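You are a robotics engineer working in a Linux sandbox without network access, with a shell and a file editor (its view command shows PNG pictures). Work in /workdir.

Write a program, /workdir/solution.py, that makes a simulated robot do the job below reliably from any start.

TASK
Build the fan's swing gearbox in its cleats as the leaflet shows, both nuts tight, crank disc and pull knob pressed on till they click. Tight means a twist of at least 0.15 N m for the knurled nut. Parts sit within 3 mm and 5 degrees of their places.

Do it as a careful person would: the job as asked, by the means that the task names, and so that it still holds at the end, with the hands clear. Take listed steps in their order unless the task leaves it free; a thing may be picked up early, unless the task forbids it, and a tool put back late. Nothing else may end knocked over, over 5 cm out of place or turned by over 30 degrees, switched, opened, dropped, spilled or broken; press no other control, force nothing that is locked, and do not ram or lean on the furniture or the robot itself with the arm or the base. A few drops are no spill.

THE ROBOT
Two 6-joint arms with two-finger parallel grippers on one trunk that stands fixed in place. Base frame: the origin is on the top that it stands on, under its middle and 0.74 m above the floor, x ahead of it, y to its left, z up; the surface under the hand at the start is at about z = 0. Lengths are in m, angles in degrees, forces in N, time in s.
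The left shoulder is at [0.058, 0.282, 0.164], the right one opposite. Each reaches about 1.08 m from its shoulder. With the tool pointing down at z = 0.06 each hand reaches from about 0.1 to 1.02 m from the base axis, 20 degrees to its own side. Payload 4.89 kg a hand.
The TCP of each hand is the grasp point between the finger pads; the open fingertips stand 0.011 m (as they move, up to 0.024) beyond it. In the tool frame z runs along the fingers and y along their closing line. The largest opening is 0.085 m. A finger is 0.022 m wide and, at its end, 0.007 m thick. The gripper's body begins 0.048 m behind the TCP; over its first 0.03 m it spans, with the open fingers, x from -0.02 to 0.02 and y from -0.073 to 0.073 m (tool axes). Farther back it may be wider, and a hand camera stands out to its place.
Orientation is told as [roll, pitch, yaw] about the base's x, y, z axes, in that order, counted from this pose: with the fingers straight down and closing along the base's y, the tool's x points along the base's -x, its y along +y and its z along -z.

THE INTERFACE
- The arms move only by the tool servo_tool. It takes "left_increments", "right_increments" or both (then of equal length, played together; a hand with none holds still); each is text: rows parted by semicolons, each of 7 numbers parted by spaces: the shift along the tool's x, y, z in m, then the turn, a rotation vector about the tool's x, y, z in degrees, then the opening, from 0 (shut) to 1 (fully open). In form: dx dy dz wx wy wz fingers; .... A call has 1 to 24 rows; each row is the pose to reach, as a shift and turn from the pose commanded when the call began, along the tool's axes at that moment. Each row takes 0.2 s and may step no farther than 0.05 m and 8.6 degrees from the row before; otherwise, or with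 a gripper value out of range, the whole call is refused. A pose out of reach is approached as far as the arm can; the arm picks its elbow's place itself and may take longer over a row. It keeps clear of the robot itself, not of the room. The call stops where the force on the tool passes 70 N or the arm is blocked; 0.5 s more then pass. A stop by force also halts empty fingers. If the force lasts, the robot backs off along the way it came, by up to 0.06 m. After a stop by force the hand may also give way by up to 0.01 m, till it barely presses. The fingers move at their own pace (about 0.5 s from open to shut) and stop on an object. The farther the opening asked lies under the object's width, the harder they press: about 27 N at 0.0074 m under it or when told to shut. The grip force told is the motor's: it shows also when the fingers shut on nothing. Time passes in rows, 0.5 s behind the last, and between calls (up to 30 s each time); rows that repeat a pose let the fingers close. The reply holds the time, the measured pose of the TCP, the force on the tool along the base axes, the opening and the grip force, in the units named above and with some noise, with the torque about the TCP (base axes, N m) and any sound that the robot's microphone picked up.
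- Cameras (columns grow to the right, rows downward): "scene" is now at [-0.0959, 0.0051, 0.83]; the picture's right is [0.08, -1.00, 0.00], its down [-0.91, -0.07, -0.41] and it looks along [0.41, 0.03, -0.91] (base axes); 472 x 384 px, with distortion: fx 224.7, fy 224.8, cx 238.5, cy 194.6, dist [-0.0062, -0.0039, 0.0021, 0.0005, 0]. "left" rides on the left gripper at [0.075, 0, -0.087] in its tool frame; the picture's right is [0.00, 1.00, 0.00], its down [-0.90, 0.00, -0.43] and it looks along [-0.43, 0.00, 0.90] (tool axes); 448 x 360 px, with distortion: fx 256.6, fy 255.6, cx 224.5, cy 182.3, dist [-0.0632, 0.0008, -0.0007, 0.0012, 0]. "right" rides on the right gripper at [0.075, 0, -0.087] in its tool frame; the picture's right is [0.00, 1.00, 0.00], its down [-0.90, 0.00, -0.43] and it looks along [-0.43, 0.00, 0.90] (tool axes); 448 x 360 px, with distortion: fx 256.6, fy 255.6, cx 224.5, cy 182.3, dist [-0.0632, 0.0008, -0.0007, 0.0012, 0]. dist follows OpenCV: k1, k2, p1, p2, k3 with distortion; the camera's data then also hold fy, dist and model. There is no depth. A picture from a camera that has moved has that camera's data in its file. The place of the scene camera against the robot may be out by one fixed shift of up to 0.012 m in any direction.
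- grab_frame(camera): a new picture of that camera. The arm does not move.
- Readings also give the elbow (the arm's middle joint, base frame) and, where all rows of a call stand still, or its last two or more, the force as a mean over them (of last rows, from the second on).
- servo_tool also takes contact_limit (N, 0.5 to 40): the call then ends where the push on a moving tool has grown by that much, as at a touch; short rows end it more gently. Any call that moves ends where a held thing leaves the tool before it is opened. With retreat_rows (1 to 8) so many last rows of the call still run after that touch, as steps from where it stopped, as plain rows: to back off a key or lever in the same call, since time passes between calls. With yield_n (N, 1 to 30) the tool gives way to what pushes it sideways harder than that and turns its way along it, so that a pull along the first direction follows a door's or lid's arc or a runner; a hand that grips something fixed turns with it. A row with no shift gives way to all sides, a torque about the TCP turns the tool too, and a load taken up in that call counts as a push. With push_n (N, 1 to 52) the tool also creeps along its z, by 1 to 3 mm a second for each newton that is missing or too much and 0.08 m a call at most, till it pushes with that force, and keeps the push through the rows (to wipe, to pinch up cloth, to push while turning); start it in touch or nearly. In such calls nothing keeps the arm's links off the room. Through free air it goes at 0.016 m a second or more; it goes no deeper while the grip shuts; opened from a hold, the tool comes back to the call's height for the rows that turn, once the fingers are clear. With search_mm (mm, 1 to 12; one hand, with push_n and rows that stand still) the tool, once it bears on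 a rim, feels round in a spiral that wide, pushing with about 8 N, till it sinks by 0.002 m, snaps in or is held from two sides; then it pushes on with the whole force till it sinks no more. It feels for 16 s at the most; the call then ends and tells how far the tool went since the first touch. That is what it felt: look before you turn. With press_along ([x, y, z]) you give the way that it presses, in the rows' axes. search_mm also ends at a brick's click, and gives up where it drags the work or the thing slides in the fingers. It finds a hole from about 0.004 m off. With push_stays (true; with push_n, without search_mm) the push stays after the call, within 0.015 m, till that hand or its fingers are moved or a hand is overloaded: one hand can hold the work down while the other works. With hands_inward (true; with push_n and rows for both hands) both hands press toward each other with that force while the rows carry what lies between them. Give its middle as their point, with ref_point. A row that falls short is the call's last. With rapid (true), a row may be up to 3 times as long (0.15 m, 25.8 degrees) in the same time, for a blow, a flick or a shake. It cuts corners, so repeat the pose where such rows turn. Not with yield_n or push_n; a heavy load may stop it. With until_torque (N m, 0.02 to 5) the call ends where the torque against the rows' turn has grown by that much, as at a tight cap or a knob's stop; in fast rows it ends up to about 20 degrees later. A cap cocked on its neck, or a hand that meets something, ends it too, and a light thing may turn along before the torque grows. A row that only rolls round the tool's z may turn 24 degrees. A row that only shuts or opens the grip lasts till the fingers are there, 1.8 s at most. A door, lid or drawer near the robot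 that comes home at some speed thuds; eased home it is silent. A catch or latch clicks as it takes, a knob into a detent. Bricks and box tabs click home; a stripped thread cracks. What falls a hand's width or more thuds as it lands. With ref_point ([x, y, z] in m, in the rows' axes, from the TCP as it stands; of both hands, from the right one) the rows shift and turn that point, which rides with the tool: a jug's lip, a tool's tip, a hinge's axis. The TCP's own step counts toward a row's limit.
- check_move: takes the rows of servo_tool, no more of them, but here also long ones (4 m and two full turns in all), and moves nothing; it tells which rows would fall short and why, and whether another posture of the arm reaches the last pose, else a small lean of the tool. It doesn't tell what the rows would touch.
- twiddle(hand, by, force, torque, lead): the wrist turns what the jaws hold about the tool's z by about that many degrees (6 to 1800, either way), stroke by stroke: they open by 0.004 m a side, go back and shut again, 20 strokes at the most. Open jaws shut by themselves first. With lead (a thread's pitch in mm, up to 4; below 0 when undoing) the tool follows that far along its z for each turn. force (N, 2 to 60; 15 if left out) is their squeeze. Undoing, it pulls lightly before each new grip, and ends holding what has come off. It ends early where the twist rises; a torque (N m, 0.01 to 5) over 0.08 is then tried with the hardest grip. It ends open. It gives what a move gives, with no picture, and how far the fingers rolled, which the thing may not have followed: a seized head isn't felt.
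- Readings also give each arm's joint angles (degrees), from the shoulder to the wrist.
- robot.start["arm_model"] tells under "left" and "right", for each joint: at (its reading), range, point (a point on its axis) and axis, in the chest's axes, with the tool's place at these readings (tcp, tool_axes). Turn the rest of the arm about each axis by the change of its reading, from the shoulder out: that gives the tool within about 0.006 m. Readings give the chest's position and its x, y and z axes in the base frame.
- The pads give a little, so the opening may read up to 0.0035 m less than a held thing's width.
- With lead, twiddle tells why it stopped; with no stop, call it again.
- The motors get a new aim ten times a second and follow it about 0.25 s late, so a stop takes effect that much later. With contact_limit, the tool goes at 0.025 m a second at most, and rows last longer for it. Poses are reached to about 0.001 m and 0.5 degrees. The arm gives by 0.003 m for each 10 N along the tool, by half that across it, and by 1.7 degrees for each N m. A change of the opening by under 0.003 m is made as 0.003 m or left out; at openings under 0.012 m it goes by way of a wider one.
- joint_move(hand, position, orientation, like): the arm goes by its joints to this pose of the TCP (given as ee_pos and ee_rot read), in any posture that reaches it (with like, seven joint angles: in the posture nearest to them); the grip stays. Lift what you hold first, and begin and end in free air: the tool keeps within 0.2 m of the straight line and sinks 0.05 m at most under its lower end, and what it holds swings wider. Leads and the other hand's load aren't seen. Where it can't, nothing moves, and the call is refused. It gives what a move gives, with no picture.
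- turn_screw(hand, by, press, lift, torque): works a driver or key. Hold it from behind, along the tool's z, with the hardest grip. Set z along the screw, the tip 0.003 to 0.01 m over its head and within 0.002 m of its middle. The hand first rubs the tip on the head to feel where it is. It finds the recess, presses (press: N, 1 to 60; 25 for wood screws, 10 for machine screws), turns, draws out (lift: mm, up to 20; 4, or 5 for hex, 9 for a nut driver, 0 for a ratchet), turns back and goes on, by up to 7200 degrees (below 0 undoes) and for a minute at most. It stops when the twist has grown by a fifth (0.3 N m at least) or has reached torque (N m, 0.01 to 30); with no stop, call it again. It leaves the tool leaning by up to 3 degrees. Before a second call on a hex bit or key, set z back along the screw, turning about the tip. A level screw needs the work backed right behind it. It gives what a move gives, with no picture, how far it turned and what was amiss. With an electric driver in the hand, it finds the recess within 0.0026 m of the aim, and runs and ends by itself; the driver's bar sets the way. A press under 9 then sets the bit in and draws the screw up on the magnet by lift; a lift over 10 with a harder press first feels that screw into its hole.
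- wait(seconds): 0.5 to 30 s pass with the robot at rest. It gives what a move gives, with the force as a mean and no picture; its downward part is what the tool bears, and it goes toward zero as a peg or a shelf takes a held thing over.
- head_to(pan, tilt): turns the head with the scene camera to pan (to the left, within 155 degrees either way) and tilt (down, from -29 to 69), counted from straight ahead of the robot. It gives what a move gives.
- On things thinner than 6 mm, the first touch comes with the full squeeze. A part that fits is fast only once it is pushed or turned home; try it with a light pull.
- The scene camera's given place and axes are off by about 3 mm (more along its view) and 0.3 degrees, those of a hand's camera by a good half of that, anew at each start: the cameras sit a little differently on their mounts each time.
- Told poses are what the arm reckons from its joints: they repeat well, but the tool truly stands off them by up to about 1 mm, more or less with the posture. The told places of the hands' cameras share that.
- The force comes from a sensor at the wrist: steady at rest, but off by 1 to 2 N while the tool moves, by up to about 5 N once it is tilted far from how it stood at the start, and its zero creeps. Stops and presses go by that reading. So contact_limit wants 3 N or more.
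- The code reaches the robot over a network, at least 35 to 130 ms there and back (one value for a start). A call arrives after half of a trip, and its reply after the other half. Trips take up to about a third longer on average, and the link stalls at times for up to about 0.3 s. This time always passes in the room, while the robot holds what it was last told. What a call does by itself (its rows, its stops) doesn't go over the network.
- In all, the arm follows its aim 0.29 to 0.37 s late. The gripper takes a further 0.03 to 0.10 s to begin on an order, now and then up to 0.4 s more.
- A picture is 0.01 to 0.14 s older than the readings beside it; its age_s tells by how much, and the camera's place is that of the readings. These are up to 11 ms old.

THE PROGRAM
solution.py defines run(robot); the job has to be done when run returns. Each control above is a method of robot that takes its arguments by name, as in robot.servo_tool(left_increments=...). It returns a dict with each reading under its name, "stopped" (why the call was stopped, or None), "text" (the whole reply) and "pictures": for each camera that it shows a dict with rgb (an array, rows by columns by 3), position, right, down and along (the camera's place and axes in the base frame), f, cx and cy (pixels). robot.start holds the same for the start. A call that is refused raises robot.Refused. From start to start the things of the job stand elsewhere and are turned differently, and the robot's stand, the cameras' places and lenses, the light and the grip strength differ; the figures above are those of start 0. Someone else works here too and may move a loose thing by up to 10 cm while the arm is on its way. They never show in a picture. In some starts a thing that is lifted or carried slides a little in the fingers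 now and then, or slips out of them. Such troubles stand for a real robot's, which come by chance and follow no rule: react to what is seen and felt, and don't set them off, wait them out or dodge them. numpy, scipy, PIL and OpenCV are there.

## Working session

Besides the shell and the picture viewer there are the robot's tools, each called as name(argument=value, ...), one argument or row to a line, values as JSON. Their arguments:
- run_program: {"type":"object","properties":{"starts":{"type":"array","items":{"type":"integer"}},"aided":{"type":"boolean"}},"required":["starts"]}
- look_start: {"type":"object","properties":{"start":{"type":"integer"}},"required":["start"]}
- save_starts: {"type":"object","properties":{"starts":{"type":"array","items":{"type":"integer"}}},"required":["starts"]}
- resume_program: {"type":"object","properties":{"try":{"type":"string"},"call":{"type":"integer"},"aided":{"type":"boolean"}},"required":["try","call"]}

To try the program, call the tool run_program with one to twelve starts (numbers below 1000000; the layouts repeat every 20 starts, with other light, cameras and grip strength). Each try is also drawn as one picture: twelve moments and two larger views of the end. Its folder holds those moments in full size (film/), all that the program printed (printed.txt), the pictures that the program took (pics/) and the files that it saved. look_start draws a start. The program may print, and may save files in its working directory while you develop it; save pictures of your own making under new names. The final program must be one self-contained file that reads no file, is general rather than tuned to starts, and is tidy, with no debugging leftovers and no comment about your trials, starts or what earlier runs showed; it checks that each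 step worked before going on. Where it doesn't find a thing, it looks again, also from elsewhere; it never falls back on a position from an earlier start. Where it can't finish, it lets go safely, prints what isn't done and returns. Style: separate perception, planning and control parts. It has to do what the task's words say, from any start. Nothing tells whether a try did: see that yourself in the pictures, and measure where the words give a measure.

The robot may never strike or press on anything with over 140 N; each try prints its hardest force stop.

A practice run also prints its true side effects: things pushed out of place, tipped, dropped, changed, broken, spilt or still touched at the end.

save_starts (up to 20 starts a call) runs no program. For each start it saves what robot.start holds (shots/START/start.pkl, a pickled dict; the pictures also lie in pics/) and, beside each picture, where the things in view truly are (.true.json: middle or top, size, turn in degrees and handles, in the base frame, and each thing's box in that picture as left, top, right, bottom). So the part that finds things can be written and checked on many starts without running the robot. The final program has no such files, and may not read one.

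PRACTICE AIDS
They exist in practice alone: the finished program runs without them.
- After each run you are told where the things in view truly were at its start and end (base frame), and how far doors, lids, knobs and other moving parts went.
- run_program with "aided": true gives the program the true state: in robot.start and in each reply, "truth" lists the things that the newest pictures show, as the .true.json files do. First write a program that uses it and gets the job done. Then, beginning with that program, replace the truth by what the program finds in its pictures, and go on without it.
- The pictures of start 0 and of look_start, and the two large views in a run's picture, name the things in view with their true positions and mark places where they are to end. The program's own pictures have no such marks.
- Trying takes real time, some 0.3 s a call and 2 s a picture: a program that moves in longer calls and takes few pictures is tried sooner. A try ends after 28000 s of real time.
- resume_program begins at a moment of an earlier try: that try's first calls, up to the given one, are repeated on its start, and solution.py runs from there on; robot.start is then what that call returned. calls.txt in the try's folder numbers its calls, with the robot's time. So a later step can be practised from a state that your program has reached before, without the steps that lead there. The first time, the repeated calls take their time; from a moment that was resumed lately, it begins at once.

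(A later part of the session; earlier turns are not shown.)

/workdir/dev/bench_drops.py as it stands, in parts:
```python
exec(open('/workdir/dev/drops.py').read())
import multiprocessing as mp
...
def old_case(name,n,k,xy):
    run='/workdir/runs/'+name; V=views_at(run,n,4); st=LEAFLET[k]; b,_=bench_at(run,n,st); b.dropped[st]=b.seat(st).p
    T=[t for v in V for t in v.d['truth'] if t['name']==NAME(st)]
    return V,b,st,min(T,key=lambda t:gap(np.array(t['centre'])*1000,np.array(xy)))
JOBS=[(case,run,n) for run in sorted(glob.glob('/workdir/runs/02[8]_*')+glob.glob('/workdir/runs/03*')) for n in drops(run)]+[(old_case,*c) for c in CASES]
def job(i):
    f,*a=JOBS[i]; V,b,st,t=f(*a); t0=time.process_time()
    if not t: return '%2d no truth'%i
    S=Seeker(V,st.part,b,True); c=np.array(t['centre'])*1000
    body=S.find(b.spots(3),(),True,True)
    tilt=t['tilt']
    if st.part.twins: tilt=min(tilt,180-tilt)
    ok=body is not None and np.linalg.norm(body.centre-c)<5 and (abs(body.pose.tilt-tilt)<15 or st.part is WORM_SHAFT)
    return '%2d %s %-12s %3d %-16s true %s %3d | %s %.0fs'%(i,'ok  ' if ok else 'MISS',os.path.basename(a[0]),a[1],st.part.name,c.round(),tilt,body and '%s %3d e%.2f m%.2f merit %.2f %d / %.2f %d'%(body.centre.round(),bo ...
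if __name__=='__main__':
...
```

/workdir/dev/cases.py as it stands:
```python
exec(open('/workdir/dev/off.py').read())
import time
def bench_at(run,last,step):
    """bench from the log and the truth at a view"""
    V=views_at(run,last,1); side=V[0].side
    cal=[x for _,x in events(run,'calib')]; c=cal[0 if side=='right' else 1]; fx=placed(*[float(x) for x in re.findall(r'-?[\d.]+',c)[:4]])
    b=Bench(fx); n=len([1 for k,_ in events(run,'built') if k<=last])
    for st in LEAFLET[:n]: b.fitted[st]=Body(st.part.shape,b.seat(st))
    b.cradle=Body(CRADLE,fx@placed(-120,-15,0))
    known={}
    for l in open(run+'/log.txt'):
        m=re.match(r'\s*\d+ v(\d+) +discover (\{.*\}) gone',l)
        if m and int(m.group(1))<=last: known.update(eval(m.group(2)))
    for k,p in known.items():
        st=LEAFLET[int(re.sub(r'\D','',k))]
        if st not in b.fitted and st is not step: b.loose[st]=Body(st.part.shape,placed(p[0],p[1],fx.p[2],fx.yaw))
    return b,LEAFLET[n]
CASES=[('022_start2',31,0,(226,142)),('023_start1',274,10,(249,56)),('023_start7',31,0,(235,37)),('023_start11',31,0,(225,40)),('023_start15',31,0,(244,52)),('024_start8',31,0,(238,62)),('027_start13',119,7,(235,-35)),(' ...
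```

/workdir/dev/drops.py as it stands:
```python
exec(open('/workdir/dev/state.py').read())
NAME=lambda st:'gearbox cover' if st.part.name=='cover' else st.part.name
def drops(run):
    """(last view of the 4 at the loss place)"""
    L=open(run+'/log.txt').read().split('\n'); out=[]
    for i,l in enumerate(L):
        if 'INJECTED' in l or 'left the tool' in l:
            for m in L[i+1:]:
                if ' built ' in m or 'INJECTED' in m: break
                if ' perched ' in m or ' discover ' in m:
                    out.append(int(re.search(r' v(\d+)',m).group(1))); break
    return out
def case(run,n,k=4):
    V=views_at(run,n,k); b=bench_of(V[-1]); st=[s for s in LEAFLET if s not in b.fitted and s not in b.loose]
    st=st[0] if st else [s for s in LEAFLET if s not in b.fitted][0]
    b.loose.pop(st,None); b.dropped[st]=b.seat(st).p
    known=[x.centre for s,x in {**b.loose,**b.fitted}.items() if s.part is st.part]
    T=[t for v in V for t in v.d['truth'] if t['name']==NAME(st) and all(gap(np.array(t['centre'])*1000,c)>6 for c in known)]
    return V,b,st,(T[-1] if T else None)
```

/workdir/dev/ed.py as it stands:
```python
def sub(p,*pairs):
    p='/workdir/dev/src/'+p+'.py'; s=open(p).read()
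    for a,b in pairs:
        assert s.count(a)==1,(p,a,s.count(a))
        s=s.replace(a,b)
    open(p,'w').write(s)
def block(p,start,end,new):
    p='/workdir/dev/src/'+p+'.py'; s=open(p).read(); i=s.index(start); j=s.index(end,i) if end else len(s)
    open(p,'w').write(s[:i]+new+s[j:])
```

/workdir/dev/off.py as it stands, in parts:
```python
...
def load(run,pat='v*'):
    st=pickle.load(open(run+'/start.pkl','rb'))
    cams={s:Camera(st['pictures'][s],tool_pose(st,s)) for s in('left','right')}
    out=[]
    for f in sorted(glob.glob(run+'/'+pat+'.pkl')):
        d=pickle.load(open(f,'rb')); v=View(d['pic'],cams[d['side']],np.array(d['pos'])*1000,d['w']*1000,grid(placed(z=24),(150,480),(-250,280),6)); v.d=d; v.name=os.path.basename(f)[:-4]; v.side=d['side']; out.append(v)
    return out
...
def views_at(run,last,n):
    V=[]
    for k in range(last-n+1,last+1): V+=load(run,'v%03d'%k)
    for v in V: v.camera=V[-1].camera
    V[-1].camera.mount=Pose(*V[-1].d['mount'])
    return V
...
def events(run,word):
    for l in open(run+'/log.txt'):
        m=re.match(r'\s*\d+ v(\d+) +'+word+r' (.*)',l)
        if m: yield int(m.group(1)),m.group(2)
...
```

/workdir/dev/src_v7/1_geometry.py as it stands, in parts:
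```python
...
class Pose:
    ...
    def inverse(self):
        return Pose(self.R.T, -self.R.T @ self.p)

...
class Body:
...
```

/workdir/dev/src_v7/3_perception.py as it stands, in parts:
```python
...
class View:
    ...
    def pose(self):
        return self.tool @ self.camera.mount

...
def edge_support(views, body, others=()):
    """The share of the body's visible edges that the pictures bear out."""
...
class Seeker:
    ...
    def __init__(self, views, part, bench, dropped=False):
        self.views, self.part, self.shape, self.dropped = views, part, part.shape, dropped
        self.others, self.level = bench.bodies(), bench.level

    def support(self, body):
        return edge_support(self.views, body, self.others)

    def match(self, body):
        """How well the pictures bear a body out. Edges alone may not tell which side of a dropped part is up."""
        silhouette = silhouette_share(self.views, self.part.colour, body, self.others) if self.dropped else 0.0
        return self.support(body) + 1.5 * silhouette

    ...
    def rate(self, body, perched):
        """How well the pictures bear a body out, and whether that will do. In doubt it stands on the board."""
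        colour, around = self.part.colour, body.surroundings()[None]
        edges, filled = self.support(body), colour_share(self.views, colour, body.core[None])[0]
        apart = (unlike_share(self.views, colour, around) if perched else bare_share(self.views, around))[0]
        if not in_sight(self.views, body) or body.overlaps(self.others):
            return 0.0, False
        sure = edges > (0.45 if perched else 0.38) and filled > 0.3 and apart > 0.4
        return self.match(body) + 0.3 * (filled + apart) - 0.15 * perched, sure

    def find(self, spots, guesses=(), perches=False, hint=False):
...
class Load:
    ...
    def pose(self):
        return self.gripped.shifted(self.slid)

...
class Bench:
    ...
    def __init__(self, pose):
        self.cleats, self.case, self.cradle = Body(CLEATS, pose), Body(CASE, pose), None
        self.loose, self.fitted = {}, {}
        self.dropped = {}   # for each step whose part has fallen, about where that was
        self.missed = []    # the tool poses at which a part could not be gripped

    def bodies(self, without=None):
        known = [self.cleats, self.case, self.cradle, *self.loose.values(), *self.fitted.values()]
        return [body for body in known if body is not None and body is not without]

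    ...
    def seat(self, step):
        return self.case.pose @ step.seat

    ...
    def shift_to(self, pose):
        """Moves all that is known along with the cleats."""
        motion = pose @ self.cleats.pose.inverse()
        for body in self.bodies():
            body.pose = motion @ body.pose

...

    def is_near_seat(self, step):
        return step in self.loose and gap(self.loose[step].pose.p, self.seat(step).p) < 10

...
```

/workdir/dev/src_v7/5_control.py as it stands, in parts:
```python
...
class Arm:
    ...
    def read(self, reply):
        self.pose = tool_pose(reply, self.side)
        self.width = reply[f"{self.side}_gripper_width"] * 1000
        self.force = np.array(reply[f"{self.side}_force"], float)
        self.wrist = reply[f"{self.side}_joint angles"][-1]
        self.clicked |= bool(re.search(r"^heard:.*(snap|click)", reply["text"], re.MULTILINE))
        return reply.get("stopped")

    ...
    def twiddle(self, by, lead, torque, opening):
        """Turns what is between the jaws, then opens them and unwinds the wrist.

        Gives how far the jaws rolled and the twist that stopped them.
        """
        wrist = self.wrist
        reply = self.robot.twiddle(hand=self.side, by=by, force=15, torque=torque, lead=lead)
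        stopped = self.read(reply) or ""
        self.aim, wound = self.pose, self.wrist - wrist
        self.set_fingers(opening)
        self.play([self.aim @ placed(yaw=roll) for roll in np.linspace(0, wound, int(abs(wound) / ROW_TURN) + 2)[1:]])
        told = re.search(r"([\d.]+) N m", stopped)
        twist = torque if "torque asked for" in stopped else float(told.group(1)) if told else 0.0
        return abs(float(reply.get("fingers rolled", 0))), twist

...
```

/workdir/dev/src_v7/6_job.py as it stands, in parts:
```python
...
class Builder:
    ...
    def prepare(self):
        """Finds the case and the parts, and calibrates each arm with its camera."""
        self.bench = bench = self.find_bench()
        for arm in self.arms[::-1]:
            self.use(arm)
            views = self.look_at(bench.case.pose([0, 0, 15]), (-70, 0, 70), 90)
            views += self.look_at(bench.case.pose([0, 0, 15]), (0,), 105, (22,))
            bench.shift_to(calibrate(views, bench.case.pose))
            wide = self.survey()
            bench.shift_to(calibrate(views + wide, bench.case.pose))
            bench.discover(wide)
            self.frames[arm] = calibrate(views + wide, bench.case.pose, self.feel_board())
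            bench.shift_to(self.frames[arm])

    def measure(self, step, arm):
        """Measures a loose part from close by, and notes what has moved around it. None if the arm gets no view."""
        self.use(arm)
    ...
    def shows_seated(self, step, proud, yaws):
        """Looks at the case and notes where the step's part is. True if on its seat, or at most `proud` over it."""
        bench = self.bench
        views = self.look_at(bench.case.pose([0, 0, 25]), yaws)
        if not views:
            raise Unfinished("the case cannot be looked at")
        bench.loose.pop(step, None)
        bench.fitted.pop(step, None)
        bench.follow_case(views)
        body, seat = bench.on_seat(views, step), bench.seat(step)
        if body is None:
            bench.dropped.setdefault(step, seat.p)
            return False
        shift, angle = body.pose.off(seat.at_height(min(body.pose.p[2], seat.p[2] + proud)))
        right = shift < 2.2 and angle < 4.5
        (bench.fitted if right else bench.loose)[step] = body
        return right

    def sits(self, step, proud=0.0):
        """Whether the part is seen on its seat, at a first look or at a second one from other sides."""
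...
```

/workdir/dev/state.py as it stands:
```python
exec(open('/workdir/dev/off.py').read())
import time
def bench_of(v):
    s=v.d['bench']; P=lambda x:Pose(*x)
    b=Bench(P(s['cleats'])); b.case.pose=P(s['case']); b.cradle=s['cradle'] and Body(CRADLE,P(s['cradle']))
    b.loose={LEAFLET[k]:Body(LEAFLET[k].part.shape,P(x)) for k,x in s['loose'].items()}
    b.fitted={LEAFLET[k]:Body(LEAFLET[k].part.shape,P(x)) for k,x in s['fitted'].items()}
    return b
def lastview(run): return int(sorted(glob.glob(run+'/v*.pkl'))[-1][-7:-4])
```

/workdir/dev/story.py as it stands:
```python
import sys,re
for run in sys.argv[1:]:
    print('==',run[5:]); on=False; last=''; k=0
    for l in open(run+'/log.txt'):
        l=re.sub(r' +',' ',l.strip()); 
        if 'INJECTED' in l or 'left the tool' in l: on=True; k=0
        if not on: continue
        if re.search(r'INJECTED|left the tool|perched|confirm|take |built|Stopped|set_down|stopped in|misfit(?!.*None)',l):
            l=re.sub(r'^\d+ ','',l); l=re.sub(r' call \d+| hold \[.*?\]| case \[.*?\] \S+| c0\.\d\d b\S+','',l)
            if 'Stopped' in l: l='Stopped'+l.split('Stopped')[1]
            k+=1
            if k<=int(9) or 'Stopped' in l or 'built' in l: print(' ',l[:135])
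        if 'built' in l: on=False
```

View /workdir/runs/030_start11/film/11_883s.png

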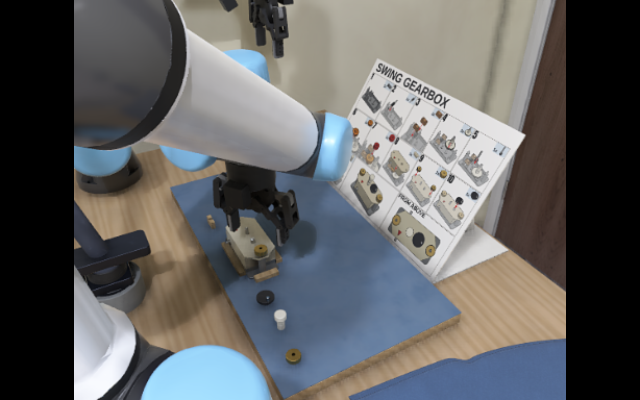

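```bash
cd /workdir; python - <<'E'
import pickle,numpy as np
s=pickle.load(open('/workdir/runs/030_start11/start.pkl','rb'))
for k in('left','right'):
    m=s['arm_model'][k]; print(k,m['axis'][6],m['tool_axes'],m['at'])
E
for k in 2 3 7; do grep -A70 "INJECTED pinion" runs/030_start$k/log.txt | grep "take\|confirm\|perched\|still\|stopped" | head -7 | cut -c1-190; echo; done; python dev/story.py runs/030_start{5,6,8,9,12} | grep -B7 Stopped | cut -c1-150
```

```text
left [0.0004, 0.0044, 1.0] [[-1.0, -0.0016, 0.0004], [-0.0016, 1.0, -0.0044], [-0.0004, -0.0044, -1.0]] [-2.18, -2.76, 0.0, 102.54, 99.75, 89.75, -2.09]
right [0.0017, 0.0, -1.0] [[-1.0, 0.0005, -0.0017], [0.0005, 1.0, 0.0], [0.0017, 0.0, -1.0]] [6.1, -3.27, 0.0, 99.45, 96.27, 90.01, 6.13]
1047 v169   perched pinion spindle [243.1  55.8  60.9] tilt 25 yaw 144 e0.46 m1.40 merit 1.72 1 True  TRUE [258, 93] z29 yaw 179 tilt 90
1069 v172   perched pinion spindle [215.1  -0.4  34.3] tilt 108 yaw -115 e0.61 m1.60 merit 1.83 1 True  TRUE [258, 93] z29 yaw 179 tilt 90
1069 v172 confirm pinion spindle 3 [219.4 -24.2  42.3] yaw -115.2 tilt 108.4 e0.61 c0.48 b0.03 TRUE [258, 93] z29 yaw 179 tilt 90
1110 v173 take False pinion spindle yaw -75 -> -85 lean 14 -> 14 hold [-3.8  0.  21.3] grip 13/4 sp 5 cost 9.4 w 18.0 call 801
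1123 v176   perched pinion spindle [218.1  12.2  37.3] tilt 102 yaw 51 e0.58 m1.58 merit 1.86 1 True  TRUE [258, 93] z29 yaw 179 tilt 90
1123 v176 confirm pinion spindle 3 [216.2  37.1  42.5] yaw 50.5 tilt 101.7 e0.58 c0.56 b0.01 TRUE [258, 93] z29 yaw 179 tilt 90
1175 v177 take False pinion spindle yaw -89 -> -93 lean 15 -> 15 hold [23.5  0.  17.6] grip 6/24 sp 12 cost 21.0 w 18.0 call 827

 841 v138   perched pinion spindle [184.1  60.2  45.9] tilt 85 yaw -82 e0.64 m1.57 merit 1.84 1 True  TRUE [178, 64] z22 yaw -110 tilt 118
 864 v141   perched pinion spindle [182.6  54.4  47.8] tilt 75 yaw -93 e0.60 m1.57 merit 1.82 1 True  TRUE [178, 64] z22 yaw -110 tilt 118
 864 v141 confirm pinion spindle 3 [207.1  56.9  41.3] yaw -93.1 tilt 75.0 e0.60 c0.51 b0.04 TRUE [178, 64] z22 yaw -110 tilt 118
 921 v142 take False pinion spindle yaw 0 -> -90 lean 18 -> 65 hold [-49.3  -0.   41.5] grip 6/47 sp 12 cost 7.3 w 18.0 call 643
 931 v145   perched pinion spindle [182.5  54.6  48.4] tilt 179 yaw 66 e0.70 m1.69 merit 1.92 1 True  TRUE [178, 64] z22 yaw -110 tilt 118
 931 v145 confirm pinion spindle 3 [182.3  53.9  73.9] yaw 65.7 tilt 178.5 e0.70 c0.49 b0.02 TRUE [178, 64] z22 yaw -110 tilt 118
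 975 v146 take False pinion spindle yaw 44 -> 60 lean 1 -> 1 hold [ 0.1 -0.  16.1] grip 13/4 sp 12 cost 3.0 w 25.2 call 683

 395 v075   perched pinion spindle [250.9  15.8  45.3] tilt 129 yaw -176 e0.65 m1.60 merit 1.90 1 True  TRUE [244, 8] z27 yaw -54 tilt 58
 416 v078   perched pinion spindle [247.9   9.7  45.7] tilt 140 yaw -171 e0.74 m1.74 merit 1.98 1 True  TRUE [244, 8] z27 yaw -54 tilt 58
 416 v078 confirm pinion spindle 3 [235.9  -1.5  65.2] yaw -171.3 tilt 139.9 e0.74 c0.71 b0.05 TRUE [244, 8] z27 yaw -54 tilt 58
 470 v079 take False pinion spindle yaw 43 -> 90 lean 0 -> 0 hold [-1.4 -0.  19.6] grip 13/4 sp 12 cost 6.0 w 25.2 call 349
 479 v082   perched pinion spindle [249.8  14.   48.2] tilt 141 yaw 168 e0.80 m1.76 merit 2.02 1 True  TRUE [244, 8] z27 yaw -54 tilt 58
 479 v082 confirm pinion spindle 3 [237.    4.5  68.2] yaw 167.9 tilt 141.5 e0.80 c0.76 b0.09 TRUE [244, 8] z27 yaw -54 tilt 58
 536 v083 take False pinion spindle yaw 37 -> 90 lean 0 -> 0 hold [-1.5 -0.  19.5] grip 13/4 sp 12 cost 7.5 w 24.8 call 376

  v163 built worm wheel
  v168 INJECTED clutch ring 34 of 250
  v179 perched clutch ring [193.5 42.3 53.5] tilt 12 yaw -3 e0.77 m1.77 merit 2.11 1 True TRUE [193, 42] z48 yaw -92 tilt 11
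  v182 perched clutch ring [193.4 42.1 53.5] tilt 12 yaw 10 e0.81 m1.81 merit 2.17 1 True TRUE [193, 42] z48 yaw -92 tilt 11
  v182 confirm clutch ring 3 [193.5 43. 49.6] yaw 9.8 tilt 12.0 e0.81 TRUE [193, 42] z48 yaw -92 tilt 11
  v185 perched clutch ring [193.2 42.6 53.2] tilt 10 yaw 38 e0.79 m1.79 merit 2.19 1 True TRUE [193, 42] z48 yaw -92 tilt 11
  v185 confirm clutch ring 3 [193.3 43.3 49.2] yaw 38.4 tilt 10.2 e0.79 TRUE [193, 42] z48 yaw -92 tilt 11
  Stopped: the clutch ring cannot be taken where it lies.
--
  v090 built large crank gear
  v095 INJECTED pinion spindle 48 of 202
  v106 perched pinion spindle [217. -52.2 56.3] tilt 29 yaw -60 e0.38 m1.38 merit 1.64 0 True TRUE [116, 42] z-4 yaw 65 tilt 94
  v109 perched pinion spindle [266.2 -55.5 34.3] tilt 87 yaw -173 e0.66 m1.64 merit 1.92 1 True TRUE [116, 42] z-4 yaw 65 tilt 94
  v109 confirm pinion spindle 3 [266.5 -81. 32.9] yaw -172.5 tilt 86.8 e0.66 TRUE [116, 42] z-4 yaw 65 tilt 94
  v112 perched pinion spindle [265.4 -43.8 35.8] tilt 91 yaw -142 e0.61 m1.61 merit 1.94 1 True TRUE [116, 42] z-4 yaw 65 tilt 94
  v112 confirm pinion spindle 3 [265.1 -69.3 36.2] yaw -142.4 tilt 90.9 e0.61 TRUE [116, 42] z-4 yaw 65 tilt 94
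  Stopped: the pinion spindle cannot be taken where it lies.
--
  v309 perched pull knob [259.7 -75.7 73. ] tilt 40 yaw -4 e0.31 m1.30 merit 1.59 0 True TRUE [153, 36] z-3 yaw 130 tilt 139
  v309 confirm pull knob 3 None
  v324 perched pull knob [261.9 -55.8 88.1] tilt 19 yaw 85 e0.39 m1.39 merit 1.63 0 True TRUE [153, 36] z-3 yaw 130 tilt 139
  v327 perched pull knob [262.2 -63.6 72.6] tilt 46 yaw -166 e0.30 m1.26 merit 1.62 0 True TRUE [153, 36] z-3 yaw 130 tilt 139
  v327 confirm pull knob 3 None
  v332 perched pull knob [262. -59.6 88.7] tilt 52 yaw 162 e0.41 m1.41 merit 1.65 0 True TRUE [153, 36] z-3 yaw 130 tilt 139
  v335 perched pull knob [262. -63.9 72.1] tilt 53 yaw -0 e0.26 m1.23 merit 1.56 0 True TRUE [153, 36] z-3 yaw 130 tilt 139
  Stopped: the pull knob was not found.
== 030_start9
  v084 INJECTED clutch ring 40 of 249
  v095 perched clutch ring [241.6 5.8 47.3] tilt 76 yaw 117 e0.56 m1.56 merit 1.91 1 True TRUE [242, 7] z33 yaw -133 tilt 78
  v098 perched clutch ring [242.1 4.6 46.6] tilt 90 yaw 32 e0.59 m1.59 merit 1.91 1 True TRUE [242, 7] z33 yaw -133 tilt 78
  v098 confirm clutch ring 3 [242.1 0.6 46.6] yaw 32.0 tilt 90.3 e0.59 TRUE [242, 7] z33 yaw -133 tilt 78
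  v101 perched clutch ring [243.3 6.4 46.4] tilt 86 yaw 67 e0.62 m1.62 merit 1.93 1 True TRUE [242, 7] z33 yaw -133 tilt 78
  v101 confirm clutch ring 3 [243.2 2.4 46.1] yaw 66.7 tilt 85.6 e0.62 TRUE [242, 7] z33 yaw -133 tilt 78
  Stopped: the clutch ring cannot be taken where it lies.
--
  v191 perched pull knob [261.5 -64.1 71.7] tilt 52 yaw 121 e0.31 m1.27 merit 1.63 0 True TRUE [229, -22] z60 yaw -134 tilt 81
  v191 confirm pull knob 3 None
  v194 perched pull knob [261.1 -60.6 72.5] tilt 47 yaw 176 e0.27 m1.21 merit 1.54 0 True TRUE [229, -22] z60 yaw -134 tilt 81
  v194 confirm pull knob 3 None
  v197 perched pull knob [262.1 -45.5 69.3] tilt 83 yaw -21 e0.28 m1.26 merit 1.56 0 True TRUE [229, -22] z60 yaw -134 tilt 81
  v197 confirm pull knob 3 None
  v212 perched pull knob [261.1 -67.1 74. ] tilt 12 yaw -68 e0.44 m1.44 merit 1.67 0 True TRUE [229, -22] z60 yaw -134 tilt 81
  Stopped: the pull knob was not found.
```

```bash
cd /workdir; python - <<'E'
exec(open('dev/ed.py').read())
sub('5_control',('self.aim, wound = self.pose, self.wrist - wrist','self.aim, wound = self.pose, self.sign * (self.wrist - wrist)'))
sub('3_perception',
('''        self.others, self.level = bench.bodies(), bench.level
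''','''        self.others, self.level, self.bench = bench.bodies(), bench.level, bench
'''),
('''        sure = edges > (0.45 if perched else 0.38) and filled > 0.3 and apart > 0.4
        return self.match(body) + 0.3 * (filled + apart) - 0.15 * perched, sure
''','''        old = self.bench.shown_before(body) if perched else 0.0
        sure = edges > (max(0.45, old + 0.22) if perched else 0.38) and filled > 0.3 and apart > 0.4
        return self.match(body) + 0.3 * (filled + apart) - max(old, 0.15) * perched, sure
'''),
('''        self.missed = []    # the tool poses at which a part could not be gripped
''','''        self.missed = []    # the tool poses at which a part could not be gripped
        self.before = None  # the last pictures of the case with nothing astray on it, and its pose in them
'''),
('''    def is_near_seat(self, step):
''','''    def shown_before(self, body):
        """How well a body would have fitted the pictures from before a drop; if well, it is a feature of the case."""
        views, case = self.before
        return edge_support(views, Body(body.shape, case @ self.case.pose.inverse() @ body.pose), self.bodies())

    def is_near_seat(self, step):
'''))
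sub('6_job',('''            bench.shift_to(self.frames[arm])

''','''            bench.shift_to(self.frames[arm])
            bench.before = views, bench.case.pose

'''),('''        (bench.fitted if right else bench.loose)[step] = body
''','''        (bench.fitted if right else bench.loose)[step] = body
        if right:
            bench.before = views, bench.case.pose
'''))
s=open('dev/drops.py').read()
s=s.replace("    return V,b,st,","    before(b,run,n)\n    return V,b,st,")
s+='''
def before(b,run,n):
    prev=[v for v,_ in events(run,'built') if v<n]
    if prev:
        A=views_at(run,prev[-1],3); b.before=A,(Pose(*A[-1].d['bench']['case']) if A[-1].d.get('bench') else b.case.pose)
    else:
        k=[v for v,_ in events(run,'calib')][-1]; A=views_at(run,k-5,4); A[0].camera.mount=Pose(*load(run,'v%03d'%(k+1))[0].d['mount']); b.before=A,b.case.pose
'''
open('dev/drops.py','w').write(s)
s=open('dev/bench_drops.py').read()
s=s.replace("b.dropped[st]=b.seat(st).p\n","b.dropped[st]=b.seat(st).p; before(b,run,n)\n").replace("e%.2f m%.2f merit","e%.2f old%.2f merit").replace("S.support(body),S.match(body)","S.support(body),b.shown_before(body)")
open('dev/bench_drops.py','w').write(s)
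E
(OMP_NUM_THREADS=1 OPENBLAS_NUM_THREADS=1 python dev/bench_drops.py > /tmp/bd.txt 2>&1 &) ; sleep 570; wc -l /tmp/bd.txt
```

```text
63 /tmp/bd.txt
```

```bash
cd /workdir; cat /tmp/bd.txt | tail -90; wc -l dev/src/*.py
```

```text
 0 ok   028_start10  112 cover            true [262. -67.  61.]  25 | [262. -67.  62.]  24 e0.77 old0.09 merit 2.53 1 / 2.48 1 24s
 1 ok   028_start10  143 knurled nut      true [ 247. -108.   40.]   0 | [ 247. -108.   40.]   2 e0.85 old0.09 merit 2.32 1 / 2.29 1 18s
 2 ok   028_start10  177 knurled nut      true [265. -16.  73.]   0 | [265. -16.  73.]   2 e0.80 old0.03 merit 2.32 0 / 2.34 1 22s
 3 ok   028_start11  116 knurled nut      true [ 246. -124.   31.] 180 | [ 247. -124.   31.] 180 e0.83 old0.05 merit 2.60 1 / 2.52 1 18s
 4 ok   028_start12  133 knurled nut      true [269. -23.  73.]   0 | [269. -24.  72.]   1 e0.82 old0.07 merit 2.48 1 / 2.45 1 21s
 5 ok   028_start12  162 crank disc       true [ 196. -100.   32.] 161 | [ 195. -100.   31.] 161 e0.70 old0.07 merit 2.47 1 / 2.35 1 22s
 6 ok   028_start14  149 crank disc       true [234. -90.  90.]   0 | [234. -90.  90.]   2 e0.69 old0.14 merit 2.25 1 / 2.18 1 21s
 7 ok   028_start14  175 pull knob        true [239. -51.  96.]   0 | [239. -51.  96.]   1 e0.55 old0.16 merit 1.94 1 / 1.93 1 17s
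 8 ok   028_start15   76 pinion spindle   true [307. 115.  29.]  94 | [307. 116.  30.]  95 e0.65 old0.01 merit 2.17 1 / 2.02 1 14s
 9 MISS 028_start15  178 pull knob        true [147.  32.   8.]  81 | [257. -72.  73.]  45 e0.27 old0.14 merit 1.51 0 / 1.55 0 17s
10 ok   028_start2    35 worm shaft       true [234.  15.  36.]  35 | [234.  14.  37.]   7 e0.65 old0.10 merit 1.87 0 / 1.84 1 10s
11 ok   028_start2    66 bearing block    true [288.  82.  30.]   0 | [288.  81.  30.]   0 e0.78 old0.05 merit 2.60 1 / 2.45 1 17s
12 MISS 028_start2    97 bearing block    true [221.  69.  41.]  55 | [222.  68.  41.]  87 e0.65 old0.18 merit 2.01 1 / 2.00 1 17s
13 ok   028_start3    45 bearing block    true [212.  76.  38.]  23 | [212.  76.  38.]  23 e0.79 old0.15 merit 2.26 1 / 2.22 1 17s
14 ok   028_start5    55 bearing block    true [170.  75.  37.]  20 | [170.  75.  38.]  19 e0.81 old0.14 merit 2.20 1 / 2.20 1 16s
15 ok   028_start5    89 large crank gear true [178.  -9.  41.] 115 | [178.  -9.  41.] 115 e0.83 old0.19 merit 2.12 0 / 2.20 1 15s
16 ok   028_start6    65 large crank gear true [247. -61.  51.]  86 | [247. -61.  52.]  86 e0.73 old0.14 merit 2.08 0 / 2.14 1 16s
17 ok   028_start6   122 pinion spindle   true [260.  53.  29.]  94 | [261.  53.  30.]  95 e0.67 old0.09 merit 2.07 1 / 1.90 1 13s
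18 ok   028_start7    75 pinion spindle   true [232.   6.  58.]  42 | [232.   6.  58.]  42 e0.69 old0.29 merit 1.95 0 / 1.84 1 12s
19 ok   028_start8    85 worm wheel       true [242. -14.  57.]  86 | [242. -14.  57.]  86 e0.78 old0.44 merit 1.95 0 / 1.81 1 10s
20 ok   028_start9    95 clutch ring      true [239.  -6.  54.]  11 | [239.  -6.  54.]  12 e0.74 old0.46 merit 1.96 0 / 1.80 1 9s
21 ok   030_start10  105 cover            true [260. -84.  59.]  27 | [260. -83.  59.]  27 e0.76 old0.08 merit 2.54 1 / 2.47 1 23s
22 ok   030_start10  136 knurled nut      true [ 239. -124.   31.] 180 | [ 239. -123.   31.] 180 e0.85 old0.06 merit 2.61 1 / 2.53 1 18s
23 ok   030_start11  115 knurled nut      true [ 246. -126.   31.]   0 | [ 246. -125.   31.]   0 e0.77 old0.04 merit 2.60 1 / 2.49 1 19s
24 ok   030_start12  133 knurled nut      true [250.   5.  73.]   0 | [250.   5.  73.]   3 e0.84 old0.07 merit 2.12 0 / 2.18 1 19s
25 ok   030_start12  162 crank disc       true [ 226. -119.   35.]   0 | [ 226. -119.   34.]   0 e0.77 old0.05 merit 2.42 1 / 2.36 1 21s
26 MISS 030_start12  188 pull knob        true [229. -22.  74.]  81 | [260. -65.  72.] 105 e0.25 old0.15 merit 1.53 0 / 1.53 0 17s
27 ok   030_start14  146 crank disc       true [185. -84.  32.] 161 | [185. -83.  32.] 162 e0.69 old0.01 merit 2.16 1 / 2.06 1 24s
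28 ok   030_start14  187 pull knob        true [317. -86.  32.]  81 | [317. -85.  32.]  81 e0.51 old0.01 merit 2.39 1 / 2.24 1 19s
29 ok   030_start15  162 pull knob        true [200.  48.  32.]  81 | [200.  47.  33.]  81 e0.69 old0.10 merit 2.53 1 / 2.39 1 19s
30 ok   030_start2    35 worm shaft       true [187.  96.  30.]  64 | [188.  96.  31.]   0 e0.70 old0.08 merit 2.09 1 / 1.98 1 11s
31 ok   030_start2    66 bearing block    true [262.  74.  37.]  18 | [263.  73.  38.]  17 e0.77 old0.18 merit 2.17 1 / 2.14 1 18s
32 ok   030_start2    97 bearing block    true [188.  89.  29.]  90 | [189.  88.  30.]  89 e0.80 old0.01 merit 2.68 1 / 2.53 1 18s
33 ok   030_start2   138 large crank gear true [255.  19.  63.]  17 | [254.  19.  62.]  16 e0.73 old0.19 merit 2.05 0 / 2.11 1 18s
34 MISS 030_start2   169 pinion spindle   true [258.  93.  36.]  90 | [259. 122.  30.]  95 e0.38 old0.14 merit 1.46 1 / 1.39 0 15s
35 ok   030_start3    45 bearing block    true [235.  83.  30.]   0 | [234.  83.  29.]   0 e0.84 old0.05 merit 2.66 1 / 2.52 1 18s
36 ok   030_start3    76 bearing block    true [170.  70.  40.]   9 | [170.  70.  40.]  10 e0.77 old0.15 merit 2.11 0 / 2.13 1 18s
37 ok   030_start3   107 large crank gear true [193.  -7.  54.]  76 | [193.  -6.  54.]  76 e0.78 old0.14 merit 2.07 0 / 2.19 1 16s
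38 MISS 030_start3   138 pinion spindle   true [178.  64.  41.] 118 | [184.  58.  43.]  78 e0.59 old0.28 merit 1.73 0 / 1.68 1 13s
39 ok   030_start5    55 bearing block    true [179.  69.  39.]  28 | [179.  68.  39.]  28 e0.76 old0.21 merit 2.07 0 / 2.09 1 14s
40 ok   030_start5    86 large crank gear true [191.   9.  59.]  44 | [191.   9.  59.]  44 e0.74 old0.15 merit 2.03 0 / 2.14 1 17s
41 MISS 030_start5   117 pinion spindle   true [202.  94.  36.]  90 | [ 171. -132.   30.]  95 e0.48 old0.20 merit 1.57 1 / 1.40 1 14s
42 ok   030_start5   153 worm wheel       true [213.  41.  66.]   0 | [213.  40.  66.]   2 e0.75 old0.18 merit 2.18 1 / 2.13 1 15s
43 ok   030_start5   179 clutch ring      true [193.  42.  54.]  11 | [193.  42.  54.]  12 e0.77 old0.42 merit 1.96 0 / 1.83 1 9s
44 ok   030_start6    65 large crank gear true [225. -61.  45.] 105 | [225. -60.  45.] 104 e0.75 old0.20 merit 2.07 0 / 2.10 1 15s
45 MISS 030_start6   106 pinion spindle   true [116.  42.   5.]  94 | [218. -52.  56.]   4 e0.42 old0.26 merit 1.51 0 / 1.53 0 13s
46 MISS 030_start7    75 pinion spindle   true [244.   8.  46.]  58 | [239.   8.  40.] 105 e0.62 old0.30 merit 1.77 0 / 1.67 1 12s
47 ok   030_start8    85 worm wheel       true [173.  38.  32.]   0 | [173.  38.  32.]   0 e0.76 old0.12 merit 1.97 1 / 1.99 1 11s
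48 ok   030_start8   111 clutch ring      true [212.  26.  32.]  32 | [212.  26.  32.]  30 e0.79 old0.27 merit 2.29 1 / 2.19 1 11s
49 ok   030_start8   145 cover            true [262. -67.  61.]  25 | [262. -67.  62.]  24 e0.82 old0.17 merit 2.59 1 / 2.52 1 22s
50 ok   030_start8   176 knurled nut      true [ 248. -120.   32.]  21 | [ 248. -121.   32.]  19 e0.73 old0.08 merit 2.45 1 / 2.40 1 17s
51 ok   030_start8   215 knurled nut      true [253.  15.  74.]  19 | [253.  15.  75.]  20 e0.83 old0.09 merit 2.23 1 / 2.21 1 20s
52 ok   030_start8   254 crank disc       true [241. -66.  79.]   8 | [242. -66.  78.]   8 e0.58 old0.14 merit 1.81 0 / 1.94 1 20s
53 MISS 030_start8   306 pull knob        true [153.  36.  17.] 139 | [259. -62.  75.]  67 e0.26 old0.15 merit 1.53 0 / 1.55 0 17s
54 MISS 030_start9    95 clutch ring      true [242.   7.  46.]  78 | [241.   7.  50.]  51 e0.52 old0.31 merit 1.70 0 / 1.68 0 8s
55 MISS 022_start2    31 worm shaft       true [226. 142.  43.]  49 | [247.  62.  38.]  15 e0.38 old0.30 merit 1.65 0 / 1.47 0 9s
56 ok   023_start1   274 crank disc       true [249.  56.  79.]  49 | [249.  56.  78.]  46 e0.54 old0.05 merit 1.77 0 / 1.89 1 19s
57 ok   023_start7    31 worm shaft       true [235.  37.  39.]  37 | [235.  37.  40.]   1 e0.75 old0.12 merit 2.08 1 / 2.00 1 9s
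58 ok   023_start11   31 worm shaft       true [225.  40.  39.]  61 | [225.  41.  40.]   1 e0.62 old0.08 merit 2.04 1 / 1.94 1 9s
59 ok   023_start15   31 worm shaft       true [244.  52.  30.]  64 | [244.  52.  31.]   1 e0.70 old0.11 merit 2.10 1 / 1.98 1 9s
60 ok   024_start8    31 worm shaft       true [238.  62.  32.]  67 | [238.  62.  33.]   8 e0.75 old0.28 merit 2.06 1 / 1.80 1 9s
61 ok   027_start13  119 cover            true [235. -35.  62.]  27 | [235. -35.  63.]  26 e0.71 old0.13 merit 2.32 1 / 2.20 1 20s
62 ok   027_start4    49 bearing block    true [279.  35.  30.]   0 | [279.  35.  30.]   0 e0.82 old0.07 merit 2.64 1 / 2.50 1 15s
  304 dev/src/1_geometry.py
  196 dev/src/2_models.py
  595 dev/src/3_perception.py
  205 dev/src/4_planning.py
  109 dev/src/5_control.py
  445 dev/src/6_job.py
 1854 total
```

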